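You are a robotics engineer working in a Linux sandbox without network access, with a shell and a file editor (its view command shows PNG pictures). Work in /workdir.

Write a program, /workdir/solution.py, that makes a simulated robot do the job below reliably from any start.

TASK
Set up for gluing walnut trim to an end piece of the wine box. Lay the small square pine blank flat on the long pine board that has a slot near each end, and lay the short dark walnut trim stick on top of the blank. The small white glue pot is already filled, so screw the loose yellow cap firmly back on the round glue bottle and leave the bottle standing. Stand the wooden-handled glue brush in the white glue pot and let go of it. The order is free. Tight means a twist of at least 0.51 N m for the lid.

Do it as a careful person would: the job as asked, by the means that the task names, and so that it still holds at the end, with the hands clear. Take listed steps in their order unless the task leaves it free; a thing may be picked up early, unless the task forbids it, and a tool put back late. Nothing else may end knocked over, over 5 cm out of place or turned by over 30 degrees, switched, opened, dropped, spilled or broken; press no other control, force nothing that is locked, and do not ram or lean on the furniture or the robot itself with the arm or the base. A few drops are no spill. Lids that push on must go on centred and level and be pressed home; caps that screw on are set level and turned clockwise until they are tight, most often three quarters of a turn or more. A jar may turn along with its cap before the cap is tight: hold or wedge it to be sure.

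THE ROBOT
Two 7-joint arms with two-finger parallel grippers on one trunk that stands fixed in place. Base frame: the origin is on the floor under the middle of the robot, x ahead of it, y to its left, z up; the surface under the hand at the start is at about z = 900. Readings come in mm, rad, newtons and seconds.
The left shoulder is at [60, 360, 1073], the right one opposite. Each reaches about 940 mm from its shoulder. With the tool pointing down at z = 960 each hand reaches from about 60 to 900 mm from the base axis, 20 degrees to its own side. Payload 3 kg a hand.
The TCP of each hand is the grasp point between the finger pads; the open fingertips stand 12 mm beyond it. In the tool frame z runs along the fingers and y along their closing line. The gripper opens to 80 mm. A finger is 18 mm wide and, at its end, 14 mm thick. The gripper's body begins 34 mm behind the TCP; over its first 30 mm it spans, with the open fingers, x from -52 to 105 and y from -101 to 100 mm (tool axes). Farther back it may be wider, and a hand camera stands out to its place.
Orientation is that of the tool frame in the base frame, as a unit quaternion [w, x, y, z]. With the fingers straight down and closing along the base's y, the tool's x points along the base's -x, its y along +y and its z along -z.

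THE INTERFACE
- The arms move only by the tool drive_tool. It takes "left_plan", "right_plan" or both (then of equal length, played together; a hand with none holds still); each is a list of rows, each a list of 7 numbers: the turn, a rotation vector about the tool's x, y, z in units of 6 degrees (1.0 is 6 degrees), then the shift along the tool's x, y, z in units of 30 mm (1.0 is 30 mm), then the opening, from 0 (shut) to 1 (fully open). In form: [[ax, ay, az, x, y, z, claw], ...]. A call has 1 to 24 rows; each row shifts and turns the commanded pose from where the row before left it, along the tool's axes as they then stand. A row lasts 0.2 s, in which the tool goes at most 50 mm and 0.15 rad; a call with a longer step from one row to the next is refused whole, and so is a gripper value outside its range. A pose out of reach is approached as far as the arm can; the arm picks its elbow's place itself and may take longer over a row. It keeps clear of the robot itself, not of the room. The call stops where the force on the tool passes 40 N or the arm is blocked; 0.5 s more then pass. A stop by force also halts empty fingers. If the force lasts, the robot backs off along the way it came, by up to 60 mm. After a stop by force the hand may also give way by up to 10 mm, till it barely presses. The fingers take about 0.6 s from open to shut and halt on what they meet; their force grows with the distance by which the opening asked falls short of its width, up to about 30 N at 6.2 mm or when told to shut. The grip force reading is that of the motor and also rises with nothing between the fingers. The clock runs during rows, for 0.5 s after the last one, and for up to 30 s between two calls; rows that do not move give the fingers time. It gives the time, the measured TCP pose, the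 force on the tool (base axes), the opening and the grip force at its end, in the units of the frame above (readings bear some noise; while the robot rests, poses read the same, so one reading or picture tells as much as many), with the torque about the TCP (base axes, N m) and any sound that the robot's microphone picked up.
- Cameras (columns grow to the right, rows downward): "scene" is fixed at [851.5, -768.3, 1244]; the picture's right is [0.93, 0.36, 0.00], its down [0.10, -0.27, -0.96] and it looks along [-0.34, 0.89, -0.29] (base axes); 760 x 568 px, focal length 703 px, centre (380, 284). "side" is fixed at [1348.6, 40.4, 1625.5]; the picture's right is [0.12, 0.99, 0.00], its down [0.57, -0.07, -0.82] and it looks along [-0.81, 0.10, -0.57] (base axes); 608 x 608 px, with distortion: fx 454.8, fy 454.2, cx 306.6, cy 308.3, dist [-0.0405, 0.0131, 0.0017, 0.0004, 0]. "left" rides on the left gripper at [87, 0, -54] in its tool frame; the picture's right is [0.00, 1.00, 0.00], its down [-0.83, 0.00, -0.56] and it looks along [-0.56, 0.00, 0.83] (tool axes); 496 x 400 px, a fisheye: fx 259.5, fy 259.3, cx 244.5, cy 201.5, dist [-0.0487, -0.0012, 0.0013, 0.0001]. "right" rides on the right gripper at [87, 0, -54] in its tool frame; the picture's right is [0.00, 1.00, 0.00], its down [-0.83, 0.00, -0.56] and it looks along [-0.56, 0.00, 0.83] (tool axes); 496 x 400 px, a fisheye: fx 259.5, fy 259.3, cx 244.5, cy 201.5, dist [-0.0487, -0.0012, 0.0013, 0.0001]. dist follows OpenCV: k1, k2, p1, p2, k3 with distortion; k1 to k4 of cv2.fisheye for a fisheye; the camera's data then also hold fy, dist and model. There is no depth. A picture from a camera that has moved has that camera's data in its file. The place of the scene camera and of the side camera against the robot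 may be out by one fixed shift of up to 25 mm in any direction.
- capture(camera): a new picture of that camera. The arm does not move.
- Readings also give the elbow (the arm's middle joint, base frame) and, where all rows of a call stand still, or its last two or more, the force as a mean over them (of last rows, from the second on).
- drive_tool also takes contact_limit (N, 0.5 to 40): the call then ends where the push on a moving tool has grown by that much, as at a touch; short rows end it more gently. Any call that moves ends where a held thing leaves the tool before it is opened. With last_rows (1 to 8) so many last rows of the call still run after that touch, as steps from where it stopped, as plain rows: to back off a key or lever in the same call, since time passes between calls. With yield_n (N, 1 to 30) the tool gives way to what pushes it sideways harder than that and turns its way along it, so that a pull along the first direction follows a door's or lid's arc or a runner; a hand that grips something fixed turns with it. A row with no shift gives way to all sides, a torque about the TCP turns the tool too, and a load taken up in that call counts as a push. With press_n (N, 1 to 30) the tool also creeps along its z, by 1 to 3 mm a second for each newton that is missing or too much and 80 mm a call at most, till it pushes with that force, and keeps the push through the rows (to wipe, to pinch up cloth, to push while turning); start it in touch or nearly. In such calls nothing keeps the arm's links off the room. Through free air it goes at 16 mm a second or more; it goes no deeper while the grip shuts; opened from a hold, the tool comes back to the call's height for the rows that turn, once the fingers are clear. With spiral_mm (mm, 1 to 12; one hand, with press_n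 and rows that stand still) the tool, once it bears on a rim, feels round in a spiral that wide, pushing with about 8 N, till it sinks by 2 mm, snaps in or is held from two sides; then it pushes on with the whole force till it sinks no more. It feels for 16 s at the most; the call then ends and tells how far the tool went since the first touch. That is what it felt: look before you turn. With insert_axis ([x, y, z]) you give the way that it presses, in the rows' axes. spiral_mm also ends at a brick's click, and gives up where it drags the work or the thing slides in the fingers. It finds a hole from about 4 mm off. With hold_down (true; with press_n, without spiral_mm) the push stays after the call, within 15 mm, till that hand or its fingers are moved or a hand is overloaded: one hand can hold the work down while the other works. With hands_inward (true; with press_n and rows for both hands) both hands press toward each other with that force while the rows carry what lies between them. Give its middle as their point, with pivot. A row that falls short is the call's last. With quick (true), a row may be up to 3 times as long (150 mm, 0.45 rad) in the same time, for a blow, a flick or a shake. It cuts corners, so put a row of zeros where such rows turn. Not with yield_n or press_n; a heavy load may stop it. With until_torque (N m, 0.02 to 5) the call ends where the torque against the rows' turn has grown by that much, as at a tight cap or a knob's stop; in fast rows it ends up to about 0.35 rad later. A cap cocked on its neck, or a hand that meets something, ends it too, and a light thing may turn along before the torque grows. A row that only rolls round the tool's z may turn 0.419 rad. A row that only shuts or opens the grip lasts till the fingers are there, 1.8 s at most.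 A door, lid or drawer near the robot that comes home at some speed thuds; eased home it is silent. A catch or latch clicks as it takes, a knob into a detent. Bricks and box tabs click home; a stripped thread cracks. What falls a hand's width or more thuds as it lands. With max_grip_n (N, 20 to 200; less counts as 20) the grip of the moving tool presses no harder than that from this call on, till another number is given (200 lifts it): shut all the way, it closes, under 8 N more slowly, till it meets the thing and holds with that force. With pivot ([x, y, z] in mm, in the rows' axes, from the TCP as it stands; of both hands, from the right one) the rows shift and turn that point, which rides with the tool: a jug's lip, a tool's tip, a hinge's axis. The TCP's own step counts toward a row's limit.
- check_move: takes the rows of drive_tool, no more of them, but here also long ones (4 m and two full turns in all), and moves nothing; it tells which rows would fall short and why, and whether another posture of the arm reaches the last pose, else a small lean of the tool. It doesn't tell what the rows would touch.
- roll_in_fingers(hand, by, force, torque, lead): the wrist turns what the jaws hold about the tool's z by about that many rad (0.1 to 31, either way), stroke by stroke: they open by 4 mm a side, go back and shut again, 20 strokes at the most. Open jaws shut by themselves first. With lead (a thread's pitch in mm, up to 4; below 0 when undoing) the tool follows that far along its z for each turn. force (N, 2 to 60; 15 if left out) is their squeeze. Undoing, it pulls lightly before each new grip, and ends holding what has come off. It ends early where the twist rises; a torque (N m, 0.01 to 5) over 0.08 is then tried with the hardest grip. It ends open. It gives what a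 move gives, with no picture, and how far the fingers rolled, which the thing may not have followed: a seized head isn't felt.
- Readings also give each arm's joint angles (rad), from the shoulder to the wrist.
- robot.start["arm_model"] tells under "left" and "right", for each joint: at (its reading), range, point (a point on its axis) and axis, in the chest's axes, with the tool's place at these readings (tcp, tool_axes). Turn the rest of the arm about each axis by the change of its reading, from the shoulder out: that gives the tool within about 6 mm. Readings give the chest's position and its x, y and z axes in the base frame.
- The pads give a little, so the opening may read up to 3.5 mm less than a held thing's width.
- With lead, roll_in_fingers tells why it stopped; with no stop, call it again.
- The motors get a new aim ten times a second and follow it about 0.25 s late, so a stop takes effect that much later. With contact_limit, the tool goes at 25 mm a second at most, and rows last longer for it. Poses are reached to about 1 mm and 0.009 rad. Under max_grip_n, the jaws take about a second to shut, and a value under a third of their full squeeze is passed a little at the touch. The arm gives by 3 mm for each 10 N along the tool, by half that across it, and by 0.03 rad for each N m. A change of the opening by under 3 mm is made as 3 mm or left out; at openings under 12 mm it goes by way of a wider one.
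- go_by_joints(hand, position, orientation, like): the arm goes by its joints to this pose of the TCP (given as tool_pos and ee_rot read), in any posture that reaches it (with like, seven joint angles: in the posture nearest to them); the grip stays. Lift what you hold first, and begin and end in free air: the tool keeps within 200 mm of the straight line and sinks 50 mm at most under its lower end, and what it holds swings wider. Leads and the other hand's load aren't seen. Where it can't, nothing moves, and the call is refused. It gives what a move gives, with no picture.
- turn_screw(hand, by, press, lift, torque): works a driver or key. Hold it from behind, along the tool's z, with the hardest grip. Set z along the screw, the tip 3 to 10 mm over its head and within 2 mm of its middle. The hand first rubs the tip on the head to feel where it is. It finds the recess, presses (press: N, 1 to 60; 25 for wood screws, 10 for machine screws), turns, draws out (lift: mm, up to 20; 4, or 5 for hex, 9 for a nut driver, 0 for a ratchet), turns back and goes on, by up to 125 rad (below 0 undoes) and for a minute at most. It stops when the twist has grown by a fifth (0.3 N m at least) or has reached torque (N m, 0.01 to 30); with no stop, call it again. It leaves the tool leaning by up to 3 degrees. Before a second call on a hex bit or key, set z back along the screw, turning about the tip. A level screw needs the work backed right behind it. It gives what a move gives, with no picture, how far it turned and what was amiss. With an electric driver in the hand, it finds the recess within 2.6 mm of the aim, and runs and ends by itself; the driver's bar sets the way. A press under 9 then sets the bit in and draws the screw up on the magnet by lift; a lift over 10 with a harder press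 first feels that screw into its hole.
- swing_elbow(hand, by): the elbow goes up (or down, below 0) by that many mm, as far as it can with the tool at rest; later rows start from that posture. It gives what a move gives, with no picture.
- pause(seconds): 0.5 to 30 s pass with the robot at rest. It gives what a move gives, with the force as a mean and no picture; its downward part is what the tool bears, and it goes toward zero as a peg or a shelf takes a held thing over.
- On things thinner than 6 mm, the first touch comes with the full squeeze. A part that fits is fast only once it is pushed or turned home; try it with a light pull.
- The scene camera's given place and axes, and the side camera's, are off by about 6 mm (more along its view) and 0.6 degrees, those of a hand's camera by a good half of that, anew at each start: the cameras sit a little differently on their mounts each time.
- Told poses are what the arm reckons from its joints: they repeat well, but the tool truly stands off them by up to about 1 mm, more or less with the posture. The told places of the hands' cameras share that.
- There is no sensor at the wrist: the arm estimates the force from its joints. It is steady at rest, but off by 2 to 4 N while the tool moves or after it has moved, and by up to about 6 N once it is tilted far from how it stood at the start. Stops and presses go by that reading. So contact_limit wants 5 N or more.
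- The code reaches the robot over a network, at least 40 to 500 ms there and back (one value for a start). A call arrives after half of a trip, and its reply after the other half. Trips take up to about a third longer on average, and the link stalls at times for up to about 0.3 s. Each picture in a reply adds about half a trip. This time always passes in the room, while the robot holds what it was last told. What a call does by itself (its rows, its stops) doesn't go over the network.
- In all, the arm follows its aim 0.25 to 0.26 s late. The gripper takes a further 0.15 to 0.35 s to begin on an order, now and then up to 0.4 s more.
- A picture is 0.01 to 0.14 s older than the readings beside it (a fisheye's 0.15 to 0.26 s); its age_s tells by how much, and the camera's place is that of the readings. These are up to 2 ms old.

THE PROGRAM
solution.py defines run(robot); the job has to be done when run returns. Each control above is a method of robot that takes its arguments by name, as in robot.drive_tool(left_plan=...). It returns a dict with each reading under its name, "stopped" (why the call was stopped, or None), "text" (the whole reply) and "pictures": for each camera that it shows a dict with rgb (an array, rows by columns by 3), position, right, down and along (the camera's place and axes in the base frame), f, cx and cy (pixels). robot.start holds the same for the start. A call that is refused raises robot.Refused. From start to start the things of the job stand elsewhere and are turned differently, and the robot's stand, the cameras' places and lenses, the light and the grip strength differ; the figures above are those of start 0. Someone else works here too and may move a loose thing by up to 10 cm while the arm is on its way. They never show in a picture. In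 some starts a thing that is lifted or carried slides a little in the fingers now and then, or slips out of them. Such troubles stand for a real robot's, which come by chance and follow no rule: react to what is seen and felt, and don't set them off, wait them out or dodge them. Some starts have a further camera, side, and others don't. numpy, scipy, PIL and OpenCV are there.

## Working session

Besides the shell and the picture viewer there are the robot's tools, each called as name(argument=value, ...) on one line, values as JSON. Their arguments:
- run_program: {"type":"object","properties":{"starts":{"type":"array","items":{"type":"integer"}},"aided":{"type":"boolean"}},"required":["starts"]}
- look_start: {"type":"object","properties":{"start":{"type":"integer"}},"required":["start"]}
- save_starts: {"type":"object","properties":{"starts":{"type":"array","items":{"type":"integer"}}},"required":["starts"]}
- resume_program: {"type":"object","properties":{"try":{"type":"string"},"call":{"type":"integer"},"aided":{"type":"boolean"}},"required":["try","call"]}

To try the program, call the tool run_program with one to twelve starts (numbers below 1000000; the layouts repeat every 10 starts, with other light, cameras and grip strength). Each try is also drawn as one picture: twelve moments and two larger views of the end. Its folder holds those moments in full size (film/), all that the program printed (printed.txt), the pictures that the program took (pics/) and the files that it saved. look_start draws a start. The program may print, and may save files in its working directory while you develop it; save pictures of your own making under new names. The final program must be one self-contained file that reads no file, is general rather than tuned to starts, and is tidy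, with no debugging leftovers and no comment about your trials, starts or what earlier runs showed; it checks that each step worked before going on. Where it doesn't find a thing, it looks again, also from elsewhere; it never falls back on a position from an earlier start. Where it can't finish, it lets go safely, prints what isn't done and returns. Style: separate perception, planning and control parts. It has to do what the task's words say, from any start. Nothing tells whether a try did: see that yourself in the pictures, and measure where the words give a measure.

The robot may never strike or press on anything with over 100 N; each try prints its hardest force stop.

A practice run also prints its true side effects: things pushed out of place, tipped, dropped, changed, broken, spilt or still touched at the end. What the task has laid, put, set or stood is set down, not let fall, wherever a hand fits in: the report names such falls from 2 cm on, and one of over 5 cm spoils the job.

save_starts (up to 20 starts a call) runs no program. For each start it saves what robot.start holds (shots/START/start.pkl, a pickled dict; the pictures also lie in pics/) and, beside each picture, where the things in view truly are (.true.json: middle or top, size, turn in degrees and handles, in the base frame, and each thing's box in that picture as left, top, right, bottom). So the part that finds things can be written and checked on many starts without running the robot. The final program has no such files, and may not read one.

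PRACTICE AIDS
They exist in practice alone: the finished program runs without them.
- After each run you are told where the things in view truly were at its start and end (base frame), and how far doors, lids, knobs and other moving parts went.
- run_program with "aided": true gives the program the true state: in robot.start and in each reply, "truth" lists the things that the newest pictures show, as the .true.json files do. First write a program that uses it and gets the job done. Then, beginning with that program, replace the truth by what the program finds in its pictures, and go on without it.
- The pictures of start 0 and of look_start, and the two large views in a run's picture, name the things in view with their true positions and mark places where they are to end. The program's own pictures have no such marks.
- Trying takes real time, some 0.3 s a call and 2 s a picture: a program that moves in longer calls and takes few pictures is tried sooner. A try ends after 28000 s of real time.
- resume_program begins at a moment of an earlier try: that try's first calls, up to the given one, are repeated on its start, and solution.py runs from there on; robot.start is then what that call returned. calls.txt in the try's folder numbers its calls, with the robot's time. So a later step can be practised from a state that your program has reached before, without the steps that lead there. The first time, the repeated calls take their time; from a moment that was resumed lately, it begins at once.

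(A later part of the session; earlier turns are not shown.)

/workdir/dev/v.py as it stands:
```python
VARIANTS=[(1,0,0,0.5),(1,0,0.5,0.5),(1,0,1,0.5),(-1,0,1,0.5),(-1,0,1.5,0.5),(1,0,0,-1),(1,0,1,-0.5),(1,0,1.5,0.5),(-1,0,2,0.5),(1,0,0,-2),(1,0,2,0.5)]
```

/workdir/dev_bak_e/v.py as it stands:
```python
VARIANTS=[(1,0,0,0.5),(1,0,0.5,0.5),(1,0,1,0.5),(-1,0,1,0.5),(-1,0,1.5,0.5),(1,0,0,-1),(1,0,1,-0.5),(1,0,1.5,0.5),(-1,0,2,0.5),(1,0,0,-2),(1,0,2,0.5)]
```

```bash
cd /workdir/dev; cat p6_ways.py
```

```text
# ---------------------------------------------------------------- planning: the ways of doing each step

ENTRY = 1160.0
CAP_GRIP, CAP_SEAT = 17.0, 154.5
STROKE = 110.0
OVERHANG, BITE = 27.0, 18.0
BRUSH_INSET, CAP_INSET, OVER_POT = 30.0, 14.0, 54.0
BRUSH_SKEWS = (0, 25, -25, 45, -45)


def eye_over(point, yaw, tilt=0.0, distance=0.0):
    """The tool's pose whose camera looks at a point from a distance, `tilt` away from straight down towards `yaw`."""
    pose = Pose.down(np.zeros(3), yaw, 34 - tilt)
    camera = pose @ CAMERA
    return pose.shifted(point - camera.p - camera.R[:, 2] * distance)


def pitched(point, yaw, pitch):
    """A frame whose x points towards `yaw` and dips by `pitch`."""
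    return Pose(np.asarray(point, float), turn(UP, yaw) @ turn(SIDEWAYS, pitch))


def load_of(thing, tool):
    """A thing as points in the frame of the tool that holds it."""
    length, width, height = thing.size
    if thing.name in ROUND:
        skin = [heading(angle) * length / 2 + UP * z for angle in range(0, 360, 30)
                for z in np.linspace(0, height, int(height / 25) + 2)]
    else:
        skin = box_skin([-length / 2, -width / 2, 0], [length / 2, width / 2, height], 20)
    return with_radius(tool.local(thing.frame.carry(skin)), 0)


@dataclass(frozen=True)
class Grip:
    """How the fingers come down on a thing, in the thing's frame."""
    yaw: float
    lean: float
    opening: float
    along: float = 0.0
    cost: float = 0.0

    def pose(self, thing):
        lowest = 1.5 + 12 * np.cos(np.radians(self.lean)) + 9 * abs(np.sin(np.radians(self.lean)))
        height = {"cap": CAP_GRIP, "bottle": 161.0, "capped bottle": 166.0}.get(thing.name, lowest)
        return thing.frame @ Pose.down([self.along, 0, height], self.yaw, self.lean)


def grips(name, leans=(0, -18, 18, -30, 30)):
    if name in ROUND:
        return [Grip(yaw, lean, 60, 0, abs(lean) / 25) for yaw in range(0, 360, 30) for lean in leans]
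    return [Grip(yaw, lean, WIDTHS[name] + play, along, abs(lean) / 25 + abs(along) / 25 + (22 - play) / 20)
            for yaw in (0, 180) for lean in leans for play in (22, 11) for along in (0, -25, 25, -45)]


def level_grip(thing, yaw, roll):
    """How level fingers take a thing, pointing `yaw` away from its own x; at a `roll` of 0 the camera is uppermost."""
    inward = heading(yaw)
    point = {"blank": inward * (BITE - 12 - abs(inward @ thing.size) / 2) + UP * 9,
             "brush": np.array([-54, 0, 5.3]) - inward * 3.5, "cap": UP * 12.5 - inward * 3}[thing.name]
    return thing.frame @ Pose.facing(point, inward, UP).swung(inward, roll)


LOW_CARRY = 14.0


def carries(weight=1.0):
    """Higher and wider ways to carry a thing: ((rise, bulge), cost)."""
    return tuple(((rise, bulge), weight * ((rise - LOW_CARRY) / 100 + abs(bulge) / 200))
                 for rise, bulge in ((50, 0), (LOW_CARRY, 130), (LOW_CARRY, -130), (110, 0), (50, 180), (50, -180), (190, 0)))


def midway(start, end, bulge, height):
    across = np.cross(UP, end - start)
    return at_height((start + end) / 2 + bulge * across / (np.linalg.norm(across) + 1e-6), height)


class Ways:
    """Lists the plans for each step; the planner picks among them."""

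    def __init__(self, planner):
        self.planner = planner

    @property
    def things(self):
        return self.planner.space.things

    def entry(self, hand, pose, height=ENTRY):
        """A stop in free air over a pose, drawn in towards the shoulder if it is far out."""
        outward = at_height(pose.p - self.planner.arms[hand].shoulder, 0)
        inward = unit(outward) * max(0, np.linalg.norm(outward) - 620) * 0.5
        return Stop(Pose(at_height(pose.p - inward, max(height, pose.p[2] + 20)), pose.R))

    @staticmethod
    def surveys(hand, eye, yaw):
        return [Plan(hand, partial(dict, eye=Stop(eye_over(eye, yaw + swing, tilt))), abs(swing) / 60 + tilt / 30)
                for swing in range(-135, 181, 45) for tilt in (0, 15)]

    @staticmethod
    def looks(point, yaw):
        """Ways to look at a point from free air, best towards `yaw`."""
        return [Plan(hand, partial(dict, eye=Stop(eye_over(point, yaw + swing, tilt, 330 / np.cos(np.radians(tilt))))),
                     abs(swing) / 40 + abs(tilt - 22) / 25)
                for hand in HANDS for swing in range(-150, 181, 30) for tilt in (22, 8, 36)]

    def dips(self, hand, side):
        """Ways to bring the hand low over bare bench for a picture, the camera looking to one side of the arm."""
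        bench, shoulder, plans = self.planner.space.bench, self.planner.arms[hand].shoulder, []
        spots = bench.grid.points(BENCH)[bench.bare]
        inland = ndimage.distance_transform_edt(bench.bare, bench.grid.cell)[bench.bare]
        costs = np.abs(np.linalg.norm((spots - shoulder)[:, :2], axis=1) - 560) / 2 - np.minimum(inland, 120)
        for rank in range(4):
            spot = spots[costs.argmin()]
            costs[np.linalg.norm(spots - spot, axis=1) < 90] = np.inf
            for swing, height in itertools.product(range(-60, 61, 30), (100, 170)):
                pose = Pose.down(spot + UP * height, bearing(spot - shoulder) + 90 * side + swing)
                plans.append(Plan(hand, partial(dict, entry=self.entry(hand, pose), low=Stop(pose)),
                                  3 * rank + abs(swing) / 60 + height / 100))
        return plans

    def picking(self, hand, name, grip):
        pose = grip.pose(self.things[name])
        hover = pose.backed(75).shifted(-pose.R[:, 0] * (45 if name in ROUND else 0))
        return {"entry": self.entry(hand, hover), "hover": Stop(hover),
                "above": Stop(pose.backed(30), grip.opening, (name,)), "grip": Stop(pose, grip.opening, (name,))}

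    def moving(self, hand, name, grip, place, rise=LOW_CARRY, bulge=0):
        """Picks a thing up and sets it down as `place()` tells."""
        stops = self.picking(hand, name, grip)
        thing, goal, pose = self.things[name], place(), stops["grip"].pose
        in_thing = thing.frame.inverse() @ pose
        held = partial(Stop, opening=WIDTHS[thing.name], touching=(name,), load=load_of(thing, pose))
        height = max(thing.underside()[:, 2].max(), goal.foot[2]) + rise
        via = pitched(midway(thing.foot, goal.foot, bulge, height), thing.yaw + wrap(goal.yaw - thing.yaw) / 2, 0)
        down = goal.frame @ in_thing
        resting = (name, *supports(self.things, goal))
        return stops | {"lift": held(pose.raised(height - thing.foot[2]), touching=contacts(self.things, thing)),
                        "via": held(via @ in_thing),
                        "over": held(down.raised(height - goal.foot[2])),
                        "set": held(down, touching=resting),
                        "away": Stop(down.backed(50), grip.opening, resting)}

    def moves(self, name, places):
        """Ways to bring a thing to one of the places, each given as (function, cost)."""
        return [Plan(hand, partial(self.moving, hand, name, grip, place), grip.cost + cost, carries(3 if name == "bottle" else 1))
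                for hand in HANDS for grip in grips(name) for place, cost in places]

    def moves_to(self, name, place):
        turns = (0, 40, -40, 80, -80) if name in ROUND else (0,)
        return self.moves(name, [(partial(replace, place, yaw=place.yaw + by), abs(by) / 100) for by in turns])

    def spare_places(self, name):
        """Roomy places on the bench for a thing that has to be moved first, in turn handy for both arms and for each."""
        space, thing = self.planner.space, self.things[name]
        spots = space.bench.grid.points(BENCH + 8)[::4, ::4][space.bench.bare[::4, ::4]]
        with space.supposing(**{name: None}):
            room = np.minimum(space.room(spots[:, None], 0), space.bench.depth(spots) + 20) - thing.size[0] / 2
            from_bottle = self.things["bottle"].distance(spots) if "bottle" in self.things else np.inf
        costs = (np.maximum(70 - room, 0) / 40 + np.maximum(170 - from_bottle, 0) / 40
                 + np.linalg.norm(spots - thing.foot, axis=1) / 400)
        costs[(room < 20) | (space.bench.depth(spots) < 55)] = np.inf
        left, right = (np.maximum(np.abs(np.linalg.norm((spots - arm.shoulder)[:, :2], axis=1) - 520) - 100, 0) / 80
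                       for arm in self.planner.arms.values())
        for reach in [left + right, left, right] * 5:
            best = (costs + reach).argmin()
            if costs[best] + reach[best] < 6:
                costs[np.linalg.norm(spots - spots[best], axis=1) < 110] = np.inf
                yield Thing(thing.name, at_height(spots[best], BENCH), thing.yaw)

    def trim_layings(self):
        def on_blank(yaw):
            return Thing("trim", self.things["blank"].top, self.things["blank"].yaw + yaw)

        swing = self.things["blank"].yaw - self.things["trim"].yaw
        return self.moves("trim", [(partial(on_blank, yaw), abs(wrap(swing + yaw)) / 200 + yaw % 90 / 100)
                                   for yaw in range(0, 360, 45)])

    def holding(self, hand, yaw, height):
        """Takes the bottle round its body from the side, the camera uppermost."""
        pose = Pose.facing(self.things["bottle"].foot + UP * height, heading(yaw), UP).backed(3)
        hover = pose.backed(60).raised(190 - height)
        return {"entry": self.entry(hand, hover.backed(20), 1200), "hover": Stop(hover),
                "front": Stop(pose.backed(45), 80, ("bottle",)), "grip": Stop(pose, 80, ("bottle",))}

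    def bottle_holdings(self, hands):
        return [Plan(hand, partial(self.holding, hand, yaw, height), (height - 78) / 20)
                for hand in hands for yaw in range(0, 360, 15) for height in (78, 87)]

    def seating(self, yaw, load=NO_LOAD):
        """Seats the cap with the tool towards `yaw` and gives it one stroke."""
        seat = Pose.down(self.things["bottle"].foot + UP * (CAP_SEAT + CAP_GRIP), yaw)
        close = partial(Stop, opening=WIDTHS["cap"], touching=("cap", "bottle", "holder"))
        return {"near": Stop(seat.raised(52).shifted(-seat.R[:, 0] * 50), WIDTHS["cap"], ("cap",), load),
                "over": close(seat.raised(24)), "seat": close(seat), "wound": close(seat.swung(UP, -STROKE))}

    def regripping(self, hand, yaw):
        """Comes to a cap that sits on the neck already."""
        stops = self.seating(yaw)
        hover = stops.pop("near").pose
        return {"entry": self.entry(hand, hover), "hover": Stop(hover)} | stops

    def regrips(self, hand):
        return [Plan(hand, partial(self.regripping, hand, yaw)) for yaw in range(0, 360, 45)]

    def capping(self, hand, grip, yaw):
        stops = self.picking(hand, "cap", grip)
        cap, pose = self.things["cap"], stops["grip"].pose
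        seating = self.seating(yaw, load_of(cap, pose))
        lifted = replace(seating["near"], pose=Pose(at_height(pose.p, seating["near"].pose.p[2]), pose.R))
        return stops | {"lift": replace(lifted, touching=contacts(self.things, cap))} | seating

    def cappings(self, hand):
        return [Plan(hand, partial(self.capping, hand, grip, grip.yaw + swing), abs(swing) / 150)
                for grip in grips("cap", (0,)) for swing in range(-135, 136, 45)]

    def dragging(self, hand, goal, yaw, lean, bulge=0):
        """Slides the blank to a place with two fingertips pressed on it, halting once short of the bench's edge."""
        blank, bench = self.things["blank"], self.planner.space.bench
        inward = bench.front.R[:, 0]
        end = Pose.down(np.zeros(3), yaw, lean)
        end = end.shifted(goal.top + inward * 7 - end.carry([-9 * np.sign(lean), 0, 12]))
        in_blank = goal.frame.inverse() @ end
        start = blank.frame @ in_blank
        short = goal.frame.shifted(inward * np.clip(min(40, bench.depth(blank.foot)) - bench.depth(goal.foot), 0, None))
        via = pitched(midway(blank.foot, short.p, 0, goal.foot[2]) + inward * bulge, blank.yaw + wrap(goal.yaw - blank.yaw) / 2, 0)
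        clear = start.line_to(via @ in_blank, 15 if blank.level else 200, 180)[0]
        pressed = partial(Stop, opening=44, touching=("blank", *supports(self.things, goal)), load=load_of(blank, start))
        leaving = partial(pressed, touching=contacts(self.things, blank))
        return {"entry": self.entry(hand, start.raised(100)), "hover": Stop(start.raised(100)),
                "above": Stop(start.raised(25), 44), "touch": leaving(start), "clear": leaving(clear),
                "via": pressed(via @ in_blank), "short": pressed(short @ in_blank), "end": pressed(end),
                "away": Stop(end.raised(100), 44, ("blank",))}

    def blank_drags(self, goal, cost=0.0):
        far = np.linalg.norm(goal.foot - self.things["blank"].foot) > 60
        detours = (((60,), 0.6), ((130,), 1.3)) if far and self.things["blank"].level else ()
        return [Plan(hand, partial(self.dragging, hand, goal, goal.yaw + yaw, lean), cost + (lean < 0) / 2, detours)
                for hand in HANDS for yaw in range(0, 360, 30) for lean in (12, -12)]

    def levelling_drags(self):
        """Ways to slide the blank off whatever it leans on."""
        blank, plans = self.things["blank"], []
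        for distance, swing in itertools.product((70, 120, 180), (0, -35, 35, -70, 70, -110, 110)):
            foot = at_height(blank.foot + heading(bearing(blank.frame.R[:, 2]) + swing) * distance, BENCH)
            if self.planner.space.bench.depth(foot) > 30:
                plans += self.blank_drags(Thing("blank", foot, blank.yaw), distance / 100 + abs(swing) / 40)
        return plans

    def edge_spots(self, name):
        """Frames on the bench's front edge near a thing, their x inward, each with its distance along the edge."""
        front, (first, last) = self.planner.space.bench.front, self.planner.space.ends
        abreast = front.local(self.things[name].foot)[1]
        return [(front.shifted(front.R[:, 1] * (abreast + shift)), abs(shift))
                for shift in range(-600, 601, 40) if first + 50 < abreast + shift < last - 50]

    def taking(self, hand, thing, yaw, roll):
        """Takes a thing at the bench's edge with level fingers."""
        name, pose = thing.name, level_grip(thing, yaw, roll)
        near = partial(Stop, opening=60 if name in ROUND else 48, touching=(name,))
        fingers = pose.carry(hand_balls(near(pose).opening)[:, :3])
        if not thing.level or thing.foot[2] > BENCH + 2 or self.planner.space.to_bench(fingers).min() < 2:
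            return None
        hover = pose.backed(70).raised(110)
        return {"entry": self.entry(hand, hover, 1200), "hover": Stop(hover), "front": near(pose.backed(45)),
                "grip": near(pose), "lift": near(pose.raised(8), opening=WIDTHS[name], load=load_of(thing, pose))}

    def blank_takings(self):
        """Ways to take the blank by its faces, were it to jut out over the edge."""
        blank, plans = self.things["blank"], []
        inward = bearing(self.planner.space.bench.front.R[:, 0])
        skews = (np.clip(wrap(blank.yaw - inward, 90), -32, 32), 0, -15, 15, -30, 30)
        for (spot, shift), skew, yaw in itertools.product(self.edge_spots("blank"), skews, range(0, 360, 90)):
            swing, half = wrap(inward + skew - yaw - blank.yaw), abs(heading(yaw) @ blank.size) / 2
            foot = spot.carry(heading(skew) * half + [abs(skew) / 15 - OVERHANG, 0, 0])
            place = Thing("blank", foot, blank.yaw + swing)
            plans += [Plan(hand, partial(self.taking, hand, place, yaw, roll), shift / 200 + (abs(swing) + abs(skew)) / 35)
                      for hand in HANDS for roll in (90, -90) if abs(swing) <= 55]
        return plans

    def laying(self, hand, side, roll, quarter, rise=LOW_CARRY, bulge=0):
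        """Takes the blank, stands its far edge on the board and lets it down on the lower finger."""
        blank, board = self.things["blank"], self.things["board"]
        stops = self.taking(hand, blank, side, roll)
        if stops is None:
            return None
        yaw, length = blank.yaw + side, abs(heading(side) @ blank.size)
        edge = pitched(blank.foot + heading(yaw) * length / 2, yaw, 0)
        in_edge = edge.inverse() @ stops["grip"].pose
        facing = board.yaw + 90 * quarter
        rest = board.top + heading(facing) * (length / 2 - 14)
        height = board.top[2] + rise
        carried = {"tipping": (edge.p + UP * 12, yaw, 22), "tipped": (at_height(edge.p, height), yaw, 45),
                   "via": (midway(edge.p, rest, bulge, height), yaw + wrap(facing - yaw) / 2, 45),
                   "over": (at_height(rest, height), facing, 45)}
        stops |= {name: replace(stops["lift"], pose=pitched(*each) @ in_edge) for name, each in carried.items()}
        down = pitched(rest + UP * 0.5, facing, 42) @ in_edge
        stops["set"] = replace(stops["lift"], pose=down, touching=("blank", "board"))
        slopes = 42 - np.degrees(np.arcsin((80 - WIDTHS["blank"]) / 2 / length)), np.degrees(np.arcsin(22 / length))
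        ledge, low_ledge = (pitched(rest, facing, slope).carry([-length, 0, 0]) for slope in slopes)
        steep = down.swung(np.cross(UP, heading(facing)), 20, ledge)
        low = steep.shifted(low_ledge - ledge)
        out = low.shifted(-heading(facing) * 22)
        opened = {"steep": steep, "low": low, "out": out, "away": out.backed(50)}
        return stops | {name: Stop(each, 80, ("blank", "board")) for name, each in opened.items()}

    def blank_layings(self, hands=HANDS, sides=range(0, 360, 90), rolls=(90, -90)):
        swing = self.things["board"].yaw - self.things["blank"].yaw
        swings = {(side, quarter): abs(wrap(swing + 90 * quarter - side)) for side in sides for quarter in range(4)}
        return [Plan(hand, partial(self.laying, hand, side, roll, quarter), swing / 200, carries(1.5))
                for hand in hands for (side, quarter), swing in swings.items() if swing < 140 for roll in rolls]

    def brush_takings(self, holds):
        """Ways to take the brush's handle in one of the holds (hand, yaw, roll), were it to jut out over the edge."""
        brush, pot, plans = self.things["brush"], self.things["pot"], []
        for (spot, shift), skew in itertools.product(self.edge_spots("brush"), BRUSH_SKEWS):
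            place = Thing("brush", spot.carry(heading(skew) * BRUSH_INSET), bearing(spot.R[:, 0]) + skew)
            cost = (shift + np.linalg.norm(spot.p - pot.foot)) / 400 + abs(wrap(place.yaw - brush.yaw)) / 200 + abs(skew) / 60
            plans += [Plan(hand, partial(self.taking, hand, place, yaw, roll), cost + abs(skew + yaw) / 60)
                      for hand, yaw, roll in holds if abs(skew + yaw) <= 70]
        return plans

    def planting(self, yaw, roll, facing):
        """Lowers the brush into the pot on its bristles, its upper side towards `facing`."""
        brush = Thing("brush", np.array([-80, 0, -5.3]))
        in_tip = level_grip(brush, yaw, roll)
        down = pitched(self.things["pot"].foot + UP * POT_FLOOR, facing, 90) @ in_tip
        held = partial(Stop, opening=WIDTHS["brush"], load=load_of(brush, in_tip))
        return {"over": held(down.raised(OVER_POT), touching=("brush",)), "set": held(down, touching=("brush", "pot")),
                "away": Stop(down.backed(60), 44, ("brush",))}

    def brush_plantings(self):
        return [Plan(hand, partial(self.planting, yaw, roll, facing))
                for hand in HANDS for yaw in BRUSH_SKEWS for roll in (90, -90) for facing in range(0, 360, 45)]

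    def standing(self, hand, yaw, roll, facing, rise=LOW_CARRY, bulge=0):
        """Takes the brush by the flat faces of its handle, which lets the pads calm its rocking once it stands."""
        brush, pot = self.things["brush"], self.things["pot"]
        stops = self.taking(hand, brush, yaw, roll)
        if stops is None:
            return None
        tip = brush.frame @ Pose(np.array([80, 0, 5.3]), np.eye(3))
        in_tip, height = tip.inverse() @ stops["grip"].pose, pot.top[2] + rise
        carried = {"tipping": (tip.p + UP * 20, brush.yaw, 30), "tipped": (at_height(tip.p, height), brush.yaw, 65),
                   "via": (midway(tip.p, pot.foot, bulge, height), brush.yaw + wrap(facing - brush.yaw) / 2, 90)}
        stops |= {name: replace(stops["lift"], pose=pitched(*each) @ in_tip) for name, each in carried.items()}
        return stops | self.planting(yaw, roll, facing)

    def brush_standings(self, hands=HANDS, yaws=BRUSH_SKEWS, rolls=(90, -90)):
        brush = self.things["brush"]
        return [Plan(hand, partial(self.standing, hand, yaw, roll, brush.yaw + swing), abs(swing) / 200 + abs(yaw) / 100, carries())
                for hand in hands for yaw in yaws for roll in rolls for swing in range(-150, 151, 30)]

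    def cap_takings(self):
        """Ways to take the cap from the side, were it to lie at the edge."""
        cap, inward = self.things["cap"], bearing(self.planner.space.bench.front.R[:, 0])
        return [Plan(hand, partial(self.taking, hand, replace(cap, foot=spot.carry([CAP_INSET, 0, 0])), inward + skew - cap.yaw, roll),
                     shift / 200 + abs(skew) / 10)
                for spot, shift in self.edge_spots("cap") for hand in HANDS for skew in (0, -10, 10) for roll in (0, 180)]

    def flipping(self, hand, yaw, roll, spin):
        """Takes the cap from the side, rolls it over and sets it down again."""
        stops = self.taking(hand, self.things["cap"], yaw, roll)
        if stops is None:
            return None
        pose = stops["grip"].pose
        rolled = {name: pose.raised(rise).swung(pose.R[:, 2], spin * angle)
                  for name, rise, angle in (("tipping", 35, 0), ("tipped", 35, 90), ("over", 35, 180), ("set", 0, 180))}
        stops |= {name: replace(stops["lift"], pose=each) for name, each in rolled.items()}
        return stops | {"away": replace(stops["front"], pose=rolled["set"].backed(50))}

    def cap_flippings(self, hands=HANDS, yaws=None, rolls=(0, 180)):
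        inward = bearing(self.planner.space.bench.front.R[:, 0]) - self.things["cap"].yaw
        return [Plan(hand, partial(self.flipping, hand, yaw, roll, spin))
                for hand in hands for yaw in yaws or (inward, inward - 10, inward + 10) for roll in rolls for spin in (1, -1)]
```

```bash
cd /workdir/dev; cat p7_rig.py p8_worker.py
```

```text
# ---------------------------------------------------------------- control

BRISK, CAREFUL, STEADY, SLOW = 32.0, 22.0, 14.0, 5.0


class Rig:
    """The robot's calls, in terms of poses. Paces are in mm for each row."""

    def __init__(self, robot):
        self.robot, self.readings = robot, dict(robot.start)
        self.claws = {hand: min(1.0, self.width(hand) / 80) for hand in HANDS}
        self.mounts = {hand: Pose(np.zeros(3), np.eye(3)) for hand in HANDS}

    def call(self, control, **arguments):
        try:
            reply = getattr(self.robot, control)(**arguments)
        except self.robot.Refused as refusal:
            raise Trouble(f"{control} was refused: {refusal}") from refusal
        self.readings.update(reply)
        return reply

    def pose(self, hand):
        w, x, y, z = self.readings[hand + "_ee_rot"]
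        return Pose(np.array(self.readings[hand + "_tool_pos"], float), Rotation.from_quat([x, y, z, w]).as_matrix())

    def posture(self, hand):
        return np.array(self.readings[hand + "_joint angles"], float)

    def width(self, hand):
        return float(self.readings[hand + "_width"])

    def rows(self, hand, poses):
        rows = []
        for before, after in zip([self.pose(hand)] + poses, poses):
            step = before.inverse() @ after
            spin = Rotation.from_matrix(step.R).as_rotvec() / np.radians(6)
            rows.append([float(value) for value in (*spin, *step.p / 30, self.claws[hand])])
        return rows

    def drive(self, hand, poses, **options):
        """Runs the tool through closely spaced poses; tells why it was stopped, if it was."""
        rows = self.rows(hand, poses)
        for first in range(0, len(rows), 24):
            stopped = self.call("drive_tool", **{hand + "_plan": rows[first:first + 24]}, **options)["stopped"]
            if stopped:
                return stopped
        return None

    def move(self, hand, goal, pace=BRISK, within=4.0):
        """Goes straight to a pose through free air, and corrects until it is there."""
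        for _ in range(4):
            stopped = self.drive(hand, self.pose(hand).line_to(goal, pace, min(8.0, pace / 2)))
            if stopped:
                raise Trouble(f"the {hand} hand was stopped: {stopped}")
            distance, angle = self.pose(hand).gap(goal)
            if distance <= within and angle <= max(within / 2, 0.3):
                return
            pace = min(pace, STEADY)
        if distance > max(within, 2.5) or angle > max(within, 2):
            raise Trouble(f"the {hand} hand fell short by {distance:.0f} mm and {angle:.0f} degrees")

    def jaws(self, hand, opening, rows=1):
        """Sets the opening (0 grips) and gives the width reached."""
        self.claws[hand] = min(1.0, opening / 80)
        self.drive(hand, [self.pose(hand)] * rows)
        return self.width(hand)

    def swing(self, hand, pose, posture):
        """Goes by the joints to a posture nearby; tells whether the robot agreed to."""
        x, y, z, w = Rotation.from_matrix(pose.R).as_quat().tolist()
        try:
            reply = self.call("go_by_joints", hand=hand, position=pose.p.tolist(), orientation=[w, x, y, z], like=posture.tolist())
        except Trouble:
            return False
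        if reply["stopped"]:
            raise Trouble(f"the {hand} arm was stopped: {reply['stopped']}")
        return True

    def press(self, hand, force, rows=6, **options):
        """Creeps along the fingers until they push with this force."""
        return self.drive(hand, [self.pose(hand)] * rows, press_n=force, **options)

    def slide(self, hand, poses, force):
        """Draws the pressing fingers through these poses, as far as they get."""
        way = [self.pose(hand)]
        for pose in poses:
            way += way[-1].line_to(pose, 9, 3)
        self.drive(hand, way[1:] + way[-1:] * 2, press_n=force)

    def lower(self, hand, pose):
        """Sets down what the hand holds; if that has slid in the fingers, it meets its support early."""
        height = self.pose(hand).p[2] - pose.p[2]
        self.move(hand, pose.raised(np.clip(height, 0, 14)), STEADY, 1.5)
        self.drive(hand, self.pose(hand).line_to(pose, 2.5, 1), contact_limit=12)
        if self.pose(hand).p[2] > pose.p[2] + 11:
            raise Trouble("something is in the way of setting down")

    def borne(self, hand):
        """The upward force on the tool at rest."""
        return self.call("pause", seconds=0.6)[hand + "_mean force"][2]

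    def twist(self, hand, count=8):
        """The torque about the vertical on the tool at rest."""
        return float(np.mean([self.call("pause", seconds=0.5)[hand + "_moment"][2] for _ in range(count)]))

    def tighten(self, hand, wanted):
        """Turns clockwise in small steps until the twist, measured at rest, is the one wanted; gives the twist reached."""
        slack, twist = self.twist(hand), 0.0
        for _ in range(4):
            self.drive(hand, [self.pose(hand).swung(UP, -2)])
            twist = max(twist, self.twist(hand) - slack)
            if twist >= wanted:
                break
        return twist

    def touch_down(self, hand, pose, *flights):
        """Lowers what the hand holds through flights of heights over a pose; gives the height at which it is borne, if it is."""
        for first, *heights in flights:
            self.move(hand, pose.raised(first), SLOW, 0.8)
            free = self.borne(hand)
            for height in heights:
                self.drive(hand, self.pose(hand).line_to(pose.raised(height), 2, 1))
                if self.borne(hand) - free > 3:
                    return self.pose(hand).p[2] - pose.p[2]
        return None

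    def ease_open(self, hand):
        """Lets go without a jolt: the pads first only just leave what they hold."""
        width = self.width(hand)
        self.jaws(hand, width + 1.7, 12)
        self.jaws(hand, width + 5, 6)

    def look(self, hand):
        self.call("pause", seconds=0.5)
        return View(hand, self.call("capture", camera=hand)["pictures"][hand], self.width(hand), self.mounts)
# ---------------------------------------------------------------- the job: moving about and keeping track of things

THINGS = ("board", "bottle", "pot", "cap", "brush", "trim", "blank")


class Mover:
    """Moves the arms along checked ways."""

    def __init__(self, robot):
        self.rig = Rig(robot)
        chest = Pose(np.array(robot.start["chest position"], float), np.array(robot.start["chest axes"], float).T)
        self.arms = {hand: Arm(robot.start["arm_model"][hand], chest) for hand in HANDS}
        self.planner = Planner(self.arms)
        self.ways = Ways(self.planner)
        self.rests = {hand: self.rest_posture(hand) for hand in HANDS}
        self.held = {}
        self.trails = {hand: [] for hand in HANDS}
        self.openings = {hand: 80.0 for hand in HANDS}

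    @property
    def space(self):
        return self.planner.space

    @property
    def things(self):
        return self.space.things

    def rest_posture(self, hand):
        arm = self.arms[hand]
        outward = 50 * np.sign(arm.shoulder[1])
        pose = Pose.down(at_height(arm.shoulder + 380 * heading(outward), 1330), outward)
        return min(arm.postures(pose), key=lambda posture: abs(posture[2]) + abs(posture[4]))

    def body(self, hand):
        return self.planner.body(hand, self.rig.posture(hand))

    def obstacle(self, hand):
        """An arm as it stands in the other's way; a hand that holds something is a thing of its own."""
        return self.body(hand)[:-len(HAND_HULL)] if hand in self.held else self.body(hand)

    def feasible(self, plans, bodies=None):
        """The plans that work, with the other arm at rest unless it holds something or its body is given."""
        usual = {hand: self.obstacle(hand) if hand in self.held else self.planner.body(hand, self.rests[hand]) for hand in HANDS}
        return self.planner.feasible(plans, {hand: self.rig.posture(hand) for hand in HANDS}, usual | (bodies or {}))

    def best(self, plans, bodies=None):
        return next(self.feasible(plans, bodies), None)

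    def passable(self, hand, stops):
        return self.planner.passable(hand, stops, self.rig.posture(hand), self.obstacle(other(hand)))

    def travel(self, hand, goal):
        """Brings the arm to a posture in short hops; tells whether there was a way."""
        arm = self.arms[hand]
        for _ in range(4):
            start = self.rig.posture(hand)
            route = self.planner.route(hand, start, goal, Stop(None, self.rig.width(hand)), self.body(other(hand)))
            if route is None:
                return False
            hops = []
            for a, b in zip([start] + route, route):
                count = int((np.abs(b - a) / [0.7, 0.6, 0.7, 0.7, 1.0, 0.9, 2.0]).max()) + 1
                hops += list(np.linspace(a, b, count + 1)[1:])
            for done, hop in enumerate(hops, 1):
                if not self.rig.swing(hand, arm.pose(hop), hop):
                    if not self.passable(hand, {"here": Stop(self.rig.pose(hand)), "there": Stop(arm.pose(hop))}):
                        return False
                    self.rig.drive(hand, self.rig.pose(hand).line_to(arm.pose(hop), BRISK, 8))
                if done < len(hops) and np.abs(self.rig.posture(hand) - hop).max() > 0.3:
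                    break
            else:
                return self.rig.pose(hand).gap(arm.pose(goal))[0] < 25
        return False

    def rest(self, hand):
        if np.abs(self.rig.posture(hand) - self.rests[hand]).max() > 0.3 and not self.travel(hand, self.rests[hand]):
            raise Trouble(f"the {hand} arm finds no way to its rest")

    def onward(self, plan, after):
        """The rest of a plan from where the arm is and with the things where they are now known to be; None if it fails."""
        stops = plan.draft()
        if stops is None:
            return None
        remaining = dict(itertools.dropwhile(lambda item: item[0] != after, stops.items()))
        remaining[after] = replace(stops[after], pose=self.rig.pose(plan.hand))
        return replace(plan, stops=stops) if self.passable(plan.hand, remaining) else None

    def begin(self, plans):
        """Brings a hand to the first stop of the first plan that it finds a way to and can go on with."""
        for plan in itertools.islice(plans, 8):
            if other(plan.hand) not in self.held:
                self.rest(other(plan.hand))
            first = next(iter(plan.stops))
            if self.travel(plan.hand, plan.postures[first]) and self.onward(plan, first):
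                return plan
        return None

    def go(self, plan, *names, pace=BRISK, within=4.0):
        for name in names:
            self.rig.move(plan.hand, plan[name], pace, within)
            self.trails[plan.hand].append(plan[name])

    def grip(self, hand, name, width):
        self.openings[hand] = self.rig.width(hand)
        reached = self.rig.jaws(hand, 0)
        if abs(reached - width) > 6:
            self.rig.jaws(hand, self.openings[hand])
            raise Trouble(f"the fingers closed to {reached:.0f} mm on the {name}")
        self.held[hand], self.trails[hand] = name, [self.rig.pose(hand)]

    def release(self, hand, opening):
        self.rig.jaws(hand, min(opening, self.rig.width(hand) + 7))
        self.held.pop(hand, None)
        self.rig.jaws(hand, opening)

    def withdraw(self, hand):
        """Backs the hand out and lifts it into free air."""
        pose, opening = self.rig.pose(hand), self.rig.width(hand)
        top = ENTRY + 40 * (1 + pose.R[2, 2])
        if pose.p[2] < top - 25:
            near = tuple(name for name, thing in self.things.items()
                         if thing.distance(pose.carry(hand_balls(opening)[:, :3])).min() < 4)
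            exits = [self.exit_stops(hand, back, top - lower, near) for lower in (0, 30, 60, 90) for back in (30, 0, 70)]
            plan = Plan(hand, None, stops=next((stops for stops in exits if self.passable(hand, stops)), exits[6]))
            self.go(plan, "back", pace=STEADY, within=20)
            self.go(plan, "up", pace=CAREFUL, within=40)
        self.rig.jaws(hand, 80)

    def exit_stops(self, hand, back, height, touching):
        pose = self.rig.pose(hand)
        stop = partial(Stop, opening=self.rig.width(hand), touching=touching)
        return {"here": stop(pose), "back": stop(pose.backed(back)), "up": stop(self.ways.entry(hand, pose.backed(back), height).pose)}


class Watcher(Mover):
    """Finds the things and keeps track of where they are."""

    def __init__(self, robot):
        super().__init__(robot)
        self.missing, self.doubted, self.last_view = set(THINGS), set(), None

    def stations(self, shift):
        """Places for survey pictures on a triangular lattice: (hand, eye, yaw)."""
        stations = []
        for row, column in itertools.product(range(-1, 5), range(-6, 7)):
            eye = np.array([50 + 170.0 * row + shift, 200.0 * column + 100 * (row % 2) + shift, SURVEY_HEIGHT])
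            hand = "left" if eye[1] >= 0 else "right"
            outward = (eye - self.arms[hand].shoulder)[:2]
            if 260 < np.linalg.norm(outward) < 770 and (row > 0 or abs(eye[1]) > 500):
                yaw = bearing(outward) + (180 if np.linalg.norm(outward) > 600 else 90 * (column % 3 - 1))
                stations.append((hand, eye, yaw))
        return stations

    def visit(self, stations):
        views = []
        for hand in HANDS:
            left = [station[1:] for station in stations if station[0] == hand]
            while left:
                eye, yaw = left.pop(int(np.argmin([np.linalg.norm(eye - self.rig.pose(hand).p) for eye, _ in left])))
                if self.begin(self.feasible(self.ways.surveys(hand, eye, yaw))):
                    views.append(self.rig.look(hand))
        return views

    @staticmethod
    def overlooks(bench, eye):
        top = bench.grid.points(BENCH)[bench.bare]
        return bench.depth(eye) > -120 and np.linalg.norm((top - eye)[:, :2], axis=1).min() < 220

    def survey(self):
        """Maps the bench outwards from where the hands start, and finds the things on it."""
        starts = [self.rig.pose(hand) for hand in HANDS]
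        for hand, pose in zip(HANDS, starts):
            self.rig.move(hand, Pose(at_height(pose.p, 1300), pose.R), within=15)
        stations, views = self.stations(0), []
        due = [n for n, (_, eye, _) in enumerate(stations) if min(np.linalg.norm((eye - pose.p)[:2]) for pose in starts) < 240]
        visited = set()
        while due:
            views += self.visit([stations[n] for n in due])
            visited.update(due)
            calibrate(views, self.rig.mounts)
            bench = map_bench(views)
            due = [n for n, (_, eye, _) in enumerate(stations) if n not in visited and self.overlooks(bench, eye)]
        self.planner.space = Space(bench)
        calibrate(views + self.low_views(), self.rig.mounts)
        found = {}
        for shift in (None, 60, -60):
            views = views if shift is None else self.sweep(shift)
            for name in (name for name in THINGS if name not in found):
                thing = search(views, name, bench.whole(2.5), found, bench)
                found.update({name: thing} if certain(thing) else {})
            self.missing -= set(found)
            if not self.missing:
                break
        self.planner.space = Space(bench, found)

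    def sweep(self, shift):
        """New survey pictures of the whole bench."""
        return self.visit([station for station in self.stations(shift) if self.overlooks(self.space.bench, station[1])])

    def low_views(self):
        """Close pictures of bare bench from opposite sides, which pin down the cameras' places."""
        views = []
        for hand, side in itertools.product(HANDS, (-1, 1)):
            plan = self.begin(self.feasible(self.ways.dips(hand, side)))
            if plan:
                self.go(plan, "low")
                views.append(self.rig.look(hand))
                self.go(plan, "entry")
        return views

    def others(self, name):
        return {each: self.things[each] for each in THINGS if each in self.things and each != name}

    def locate(self, views, name, grid):
        """The best match for a thing: where it was, or else on the grid; several views also show it if it lies tilted."""
        others = {each: thing for each, thing in self.others(name).items()
                  if thing.name not in OUTLINES or not refuted(fit(views, thing), 0.25)}
        kind, bench = self.things[name].name, self.space.bench
        found = [fit(views, self.things[name])]
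        if not plausible(found[0], others, bench):
            found = [Thing(kind, np.zeros(3))]
        if merit(found[0]) < 0.9:
            found.append(search(views, kind, grid, others, bench))
        if len(views) > 1 and kind in TILTS and not any(certain(thing, 0.1) for thing in found):
            found.append(search(views, kind, grid, others, bench, TILTS[kind]))
        return max(found, key=merit)

    def surroundings(self, name, radius):
        return Grid.around(self.things[name].foot, radius, 2.5)

    def views_round(self, point, swing=0):
        views = []
        first = bearing(point - self.arms[HANDS[int(point[1] < 0)]].shoulder) + swing
        for yaw in (first - 120, first, first + 120):
            plan = self.begin(self.feasible(self.ways.looks(point, yaw)))
            views += [self.rig.look(plan.hand)] if plan else []
        return views

    def inspect(self, *names):
        """Looks round the first thing's last place, then from further sides, then over the whole bench, until all are found."""
        point, views, due = self.things[names[0]].foot, [], list(names)
        for swing in (0, 60, None):
            views += self.sweep(self.planner.random.uniform(-60, 60)) if swing is None else self.views_round(point, swing)
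            for name in list(due) * bool(views):
                thing = self.locate(views, name, self.space.bench.whole(2.5) if swing is None else self.surroundings(name, 200))
                if certain(thing):
                    self.things[name] = thing
                    due.remove(name)
            if not due:
                break
        self.missing = self.missing.difference(names).union(due)

    def remeasure(self, hand, name):
        """Finds a thing anew in one picture; tells whether it could."""
        thing = self.locate([self.rig.look(hand)], name, self.surroundings(name, 60))
        if certain(thing):
            self.things[name] = thing
        return certain(thing)

    def watch(self, hand, exactly=None, roughly=None, load=NO_LOAD):
        """Looks once and notes what has been moved. A named thing must still be where it was, and may be measured anew.

        A mere doubt about a thing halts the work only once, since some things are hard to make out from some sides."""
        view = self.last_view = self.rig.look(hand)
        if len(load):
            view.hide(self.rig.pose(hand).carry(load[:, :3]))
        for name, known in self.others(self.held.get(hand)).items():
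            ray, wanted = known.top - view.pose.p, name in (exactly, roughly)
            if known.name not in OUTLINES or not (wanted or np.linalg.norm(ray[:2]) < min(-2.2 * ray[2], 400)):
                continue
            seen = fit([view], known)
            if name == exactly and certain(seen):
                self.things[name] = seen
            if certain(seen) or not refuted(seen, 0.6) or (seen.sighted < 0.65 and not wanted):
                continue
            elsewhere = self.locate([view], name, self.surroundings(name, 140))
            if certain(elsewhere, 0.12):
                self.things[name] = elsewhere
            elif refuted(seen, 0.45) and wanted and (name not in self.doubted or name == exactly and refuted(seen, 0.25)):
                self.doubted.add(name)
            else:
                continue
            if wanted:
                raise Trouble(f"the {name} is not where it was")

    def approach(self, plans, name, measure=True):
        """Brings a hand to the hover stop of a plan, checking by sight on the way that the plan still holds."""
        plan = self.begin(plans)
        if plan is None:
            raise Trouble(f"no way to the {name} was found")
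        self.watch(plan.hand)
        plan = self.renewed(plan, "entry")
        self.go(plan, "hover", within=6)
        self.watch(plan.hand, exactly=name if measure else None)
        return self.renewed(plan, "hover")

    def renewed(self, plan, after):
        plan = self.onward(plan, after)
        if plan is None:
            raise Trouble("the way on is blocked")
        return plan
```

```bash
cd /workdir/dev; cat dbg.py; cat /tmp/v.py; ls ../runs/044_start94; wc -l ../runs/044_start9*/log.txt
```

```text
import pickle as _pk, time as _tm, traceback as _tb
_NAMES=dict(blank='square pine blank',board='slotted pine board',trim='short walnut trim',bottle='round glue bottle',cap='lid',brush='glue brush',pot='glue pot')
_run=run
GUARD=4200
INJECT={}
CYCLES=0
FLIP=0
def run(robot):
    np.set_printoptions(precision=1,suppress=True,linewidth=170)
    log=open('log.txt','w'); truth={}; inh={}; pics=[]; S={}; t0=_tm.time()
    def L(*a): print(f"{S['job'].rig.readings['t']:6.1f}" if 'job' in S else '',*a,file=log,flush=True)
    def wrapm(cls,name,before=None,after=None):
        f=getattr(cls,name)
        def g(self,*a,**k):
            if before: before(self,*a,**k)
            try: r=f(self,*a,**k)
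            except Trouble as e:
                if not getattr(e,'told',0): e.told=1; L('!! TROUBLE in',name,e,'pic',len(pics)-1,'call',S['n'])
                raise
            if after: after(self,r,*a,**k)
            return r
        setattr(cls,name,g)
    def called(rig,r,c,**a):
        S['n']=S.get('n',0)+1
        for x in r.get('truth') or []:
            for k,v in _NAMES.items():
                if x['name']==v and 'centre' in x:
                    o=truth.get(k); j=S.get('job'); h=next((h for h,n in j.held.items() if n==k),None) if j else None
                    if h and k!='bottle' or h and 'holder' not in j.things:
                        P=rig.pose(h); rel=P.local(np.array(x['centre'],float)); 
                        ax=np.degrees(np.arccos(np.clip(P.R[2]@inh[k][1],-1,1)))-x['tilt'] if k in inh else 0
                        if k not in inh: inh[k]=[rel,P.R[2].copy(),0]
                        elif np.linalg.norm(rel-inh[k][0])>2.2 or abs(ax-inh[k][2])>1.5: L('   INHAND',k,'moved',rel-inh[k][0],'tilt off %.1f'%ax,x['centre'],x['yaw'],x['tilt']); inh[k][0]=rel; inh[k][2]=ax
                    else:
                        was=inh.pop(k,None)
                        if o and (was or np.linalg.norm(np.subtract(o['centre'],x['centre']))>2.5 or abs(o['tilt']-x['tilt'])>1): L('   truth',k,x['centre'],x['yaw'],x['tilt'])
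                    truth[k]=x
        if c=='capture':
            j=S['job']; pics.append((a['camera'],r['pictures'][a['camera']],rig.width(a['camera']),dict(truth),rig.readings['t'],{k:(t.name,t.foot,t.yaw,t.tilt) for k,t in j.things.items() if k in THINGS}))
        if r.get('stopped'): L('   stopped:',r['stopped'][:150])
        if 'hear' in r['text'] or 'sound' in r['text'].lower(): L('   text:',r['text'][-200:].replace('\n',' '))
    def guard(*a,**k):
        if _tm.time()-t0>GUARD: raise RuntimeError('time guard')
    wrapm(Rig,'call',before=guard,after=called); wrapm(Planner,'follow',before=guard)
    wrapm(Rig,'swing',after=lambda g,r,h,p,q:r or L('  swing refused',h,g.posture(h).round(2).tolist(),q.round(2).tolist(),g.pose(h).p,p.p,g.pose(other(h)).p))
    def st(rig,h): return f"p={rig.pose(h).p} w={rig.width(h)} F={rig.readings[h+'_ft_force']}"
    def err(j,k):
        t=j.things[k]; s=f"{k} {t.foot} {t.yaw:.0f} s{t.score:.2f}"+('' if t.level else f' tilt {np.array(t.tilt)}')
        if k in truth: s+=f" err {(t.foot-truth[k]['centre'])[:2]} {wrap(t.yaw-truth[k]['yaw'],180) if k not in ROUND else 0:.0f}"
        return s
    def d(p): return 'NONE' if p is None else f"{p.hand} c{p.cost:.1f} "+getattr(getattr(p.draft,'func',None),'__name__','')+' '+' '.join(str((a.yaw,a.lean,a.opening,a.along)) if isinstance(a,Grip) else f'{a:.0f}' if isinstance(a,(int,float)) else '' for a in p.draft.args[1:])
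    wrapm(Job,'__init__',after=lambda j,r,*a:S.update(job=j))
    def surveyed(j,r):
        S['survey']=len(pics); L('survey',len(pics),'views, real',round(_tm.time()-t0),'call',S['n'],j.space.bench.front.p,[m.p for m in j.rig.mounts.values()])
        for k in j.things: L('  ',err(j,k))
    wrapm(Job,'survey',after=surveyed)
    for n in ('cap_bottle','check','return_bottle','lay_blank','lay_trim','stand_brush','let_go','transfer','drag','inspect','sweep','check_brush','seat_cap','screw','turn_cap_over','take_level'):
        if hasattr(Job,n): wrapm(Job,n,before=lambda j,*a,n=n,**k:L('==',n,[x for x in a if isinstance(x,str)],'call',S['n'],'pic',len(pics),'real',round(_tm.time()-t0)))
    wrapm(Job,'inspect',after=lambda j,r,*a,**k:[L('  ',err(j,n),'MISSING' if n in j.missing else '') for n in a])
    wrapm(Job,'begin',after=lambda j,r,*a,**k:(r is None or len(r.stops)>2) and L('  begin',d(r)))
    wrapm(Job,'onward',after=lambda j,r,p,a:r is None and L('  onward fails',a,d(p),j.rig.posture(p.hand).round(2),p.postures[a].round(2)))
    wrapm(Job,'travel',after=lambda j,r,h,g:r or L('  no route',h))
    def watched(j,r,h,exactly=None,*a,**k):
        if exactly: L('  watch pic',len(pics)-1,err(j,exactly))
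        for n,(_,foot,*_) in pics[-1][5].items():
            if np.linalg.norm(j.things[n].foot-foot)>6: L('  NOTED pic',len(pics)-1,err(j,n))
    wrapm(Job,'watch',after=watched)
    wrapm(Job,'go',after=lambda j,r,p,*n,**k:len(p.stops)>3 and L('  at',n[-1],st(j.rig,p.hand)))
    wrapm(Job,'grip',after=lambda j,r,h,n,w:L('  grip',n,j.rig.width(h),j.rig.readings[h+'_grasp_force']))
    wrapm(Rig,'press',after=lambda g,r,h,*a,**k:L('  press',k,st(g,h)))
    wrapm(Rig,'slide',after=lambda g,r,h,*a:L('  slid',r,st(g,h)))
    wrapm(Rig,'lower',after=lambda g,r,h,p:L('  lowered %.1f'%(g.pose(h).p[2]-p.p[2]),st(g,h)))
    wrapm(Job,'remeasure',after=lambda j,r,h,n:L('  remeasure pic',len(pics)-1,r,err(j,n)))
    wrapm(Rig,'touch_down',after=lambda g,r,h,p,*a:L('  touch',r and round(r,1),'gap',np.array(g.pose(h).gap(p)).round(2).tolist()))
    wrapm(Rig,'ease_open',before=lambda g,h:L('  ease',st(g,h),truth.get('brush')),after=lambda g,r,h:L('  eased',truth.get('brush')))
    wrapm(Rig,'twist',after=lambda g,r,h,*a:L('  twist %.2f'%r,'yaw %.0f'%bearing(g.pose(h).R[:,0]),st(g,h)))
    rng=np.random.default_rng(int(abs(robot.start['left_tool_pos'][0]*10+robot.start['right_tool_pos'][1]*1000))); due={k:int(rng.integers(*n)) for k,n in INJECT.items()}
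    _go=Job.go
    def go(j,p,*names,**k):
        for n in names:
            t=j.held.get(p.hand)
            if t in due and n in ('lift','tipping','tipped','via','over','near','turning','turned'):
                due[t]-=1
                if due[t]<0:
                    del due[t]; way=j.rig.pose(p.hand).line_to(p[n],10,4); j.rig.drive(p.hand,way[:rng.integers(len(way))+1])
                    L('!! INJECT drop',t,'towards',n,j.rig.pose(p.hand).p); j.rig.jaws(p.hand,j.rig.width(p.hand)+(40 if t=='blank' else 6),3); j.rig.jaws(p.hand,0); raise Trouble('injected drop')
            _go(j,p,n,**k)
    if INJECT: Job.go=go
    if FLIP: wrapm(Job,'survey',after=lambda j,r:setattr(j,'cap_upturned',rng.random()<FLIP))
    _td,_eo=Rig.touch_down,Rig.ease_open
    def td(g,h,p,*a): S['set']=p; return _td(g,h,p,*a)
    def eo(g,h):
        _eo(g,h); j=S['job']
        for n in range(CYCLES):
            g.jaws(h,g.width(h)+7); g.jaws(h,44); g.call('pause',seconds=1); g.drive(h,[g.pose(h)])
            L('  CYCLE',S.get('v'),'->',truth['brush']['tilt'],truth['brush']['centre'])
            if abs(truth['brush']['tilt']-90)>4: return
            g.jaws(h,0); P=S['set']; tip=at_height(j.things['pot'].foot,904); y=P.R[:,1]
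            if n==0: S['base']=g.pose(h)
            a,b,gap=(rng.uniform(-1.2,1.2),rng.uniform(-3,3),rng.choice([0.3,1.8,1.8,3])) if n<CYCLES-1 else (0,0,1.8); S['v']='thin %.1f wide %.1f gap %.1f'%(a,b,gap)
            Q=S['base'].swung(np.cross(y,UP),a,tip).swung(y,b,tip)
            f=_td(g,h,Q,np.arange(4.5,-8,-1.0))
            g.move(h,Q.raised((f or 0)+gap),SLOW,0.6); _eo(g,h)
            if n<CYCLES-1: S['base']=Pose(at_height(S['base'].p,g.pose(h).p[2]-1),S['base'].R)
    if CYCLES: Rig.touch_down,Rig.ease_open=td,eo
    try: _run(robot)
    except Exception: L(_tb.format_exc()); print(_tb.format_exc()[-700:])
    j=S['job']; b=j.space.bench
    L('end real',round(_tm.time()-t0),'twist',j.twist)
    _pk.dump(dict(start={k:v for k,v in robot.start.items() if k!='pictures'},pics=pics,n=S.get('survey'),mounts={h:(m.p,m.R) for h,m in j.rig.mounts.items()},
        bench=b and (b.front.p,b.front.R,b.grid.origin,b.grid.cell,b.grid.shape,b.bare,b.heights,b.plain)),open('state.pkl','wb'))
import sys; sys.path.insert(0,'/workdir/dev')
from st import *
ims=[]; C={}
for a in sys.argv[2:]:
    r,i=a.split(':'); r=r if '_' in r else f'023_start{r}'; s=C.setdefault(r,None) or St(r); C[r]=s; i=int(i); v=s.view(i); im=v.rgb.astype(np.float32)
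    im[v.clear==0]*=.75
    for k,t in s.known(i).items():
        if t.name in OUTLINES:
            for e in OUTLINES[t.name]:
                for u in v.project(t.frame.carry(e.points)):
                    if abs(u).max()<1000: cv2.circle(im,tuple(int(x) for x in u),1,(255,0,0),-1)
    cv2.putText(im,a,(5,390),0,.5,(0,255,0)); ims.append(im)
save('/tmp/a.png',ims,int(sys.argv[1]))
calls.txt
film
film.png
log.txt
pics
printed.txt
solution.py
state.pkl
   169 ../runs/044_start90/log.txt
   182 ../runs/044_start91/log.txt
   210 ../runs/044_start92/log.txt
   172 ../runs/044_start93/log.txt
   264 ../runs/044_start94/log.txt
   303 ../runs/044_start95/log.txt
   180 ../runs/044_start96/log.txt
   256 ../runs/044_start97/log.txt
   254 ../runs/044_start98/log.txt
   359 ../runs/044_start99/log.txt
  2349 total
```

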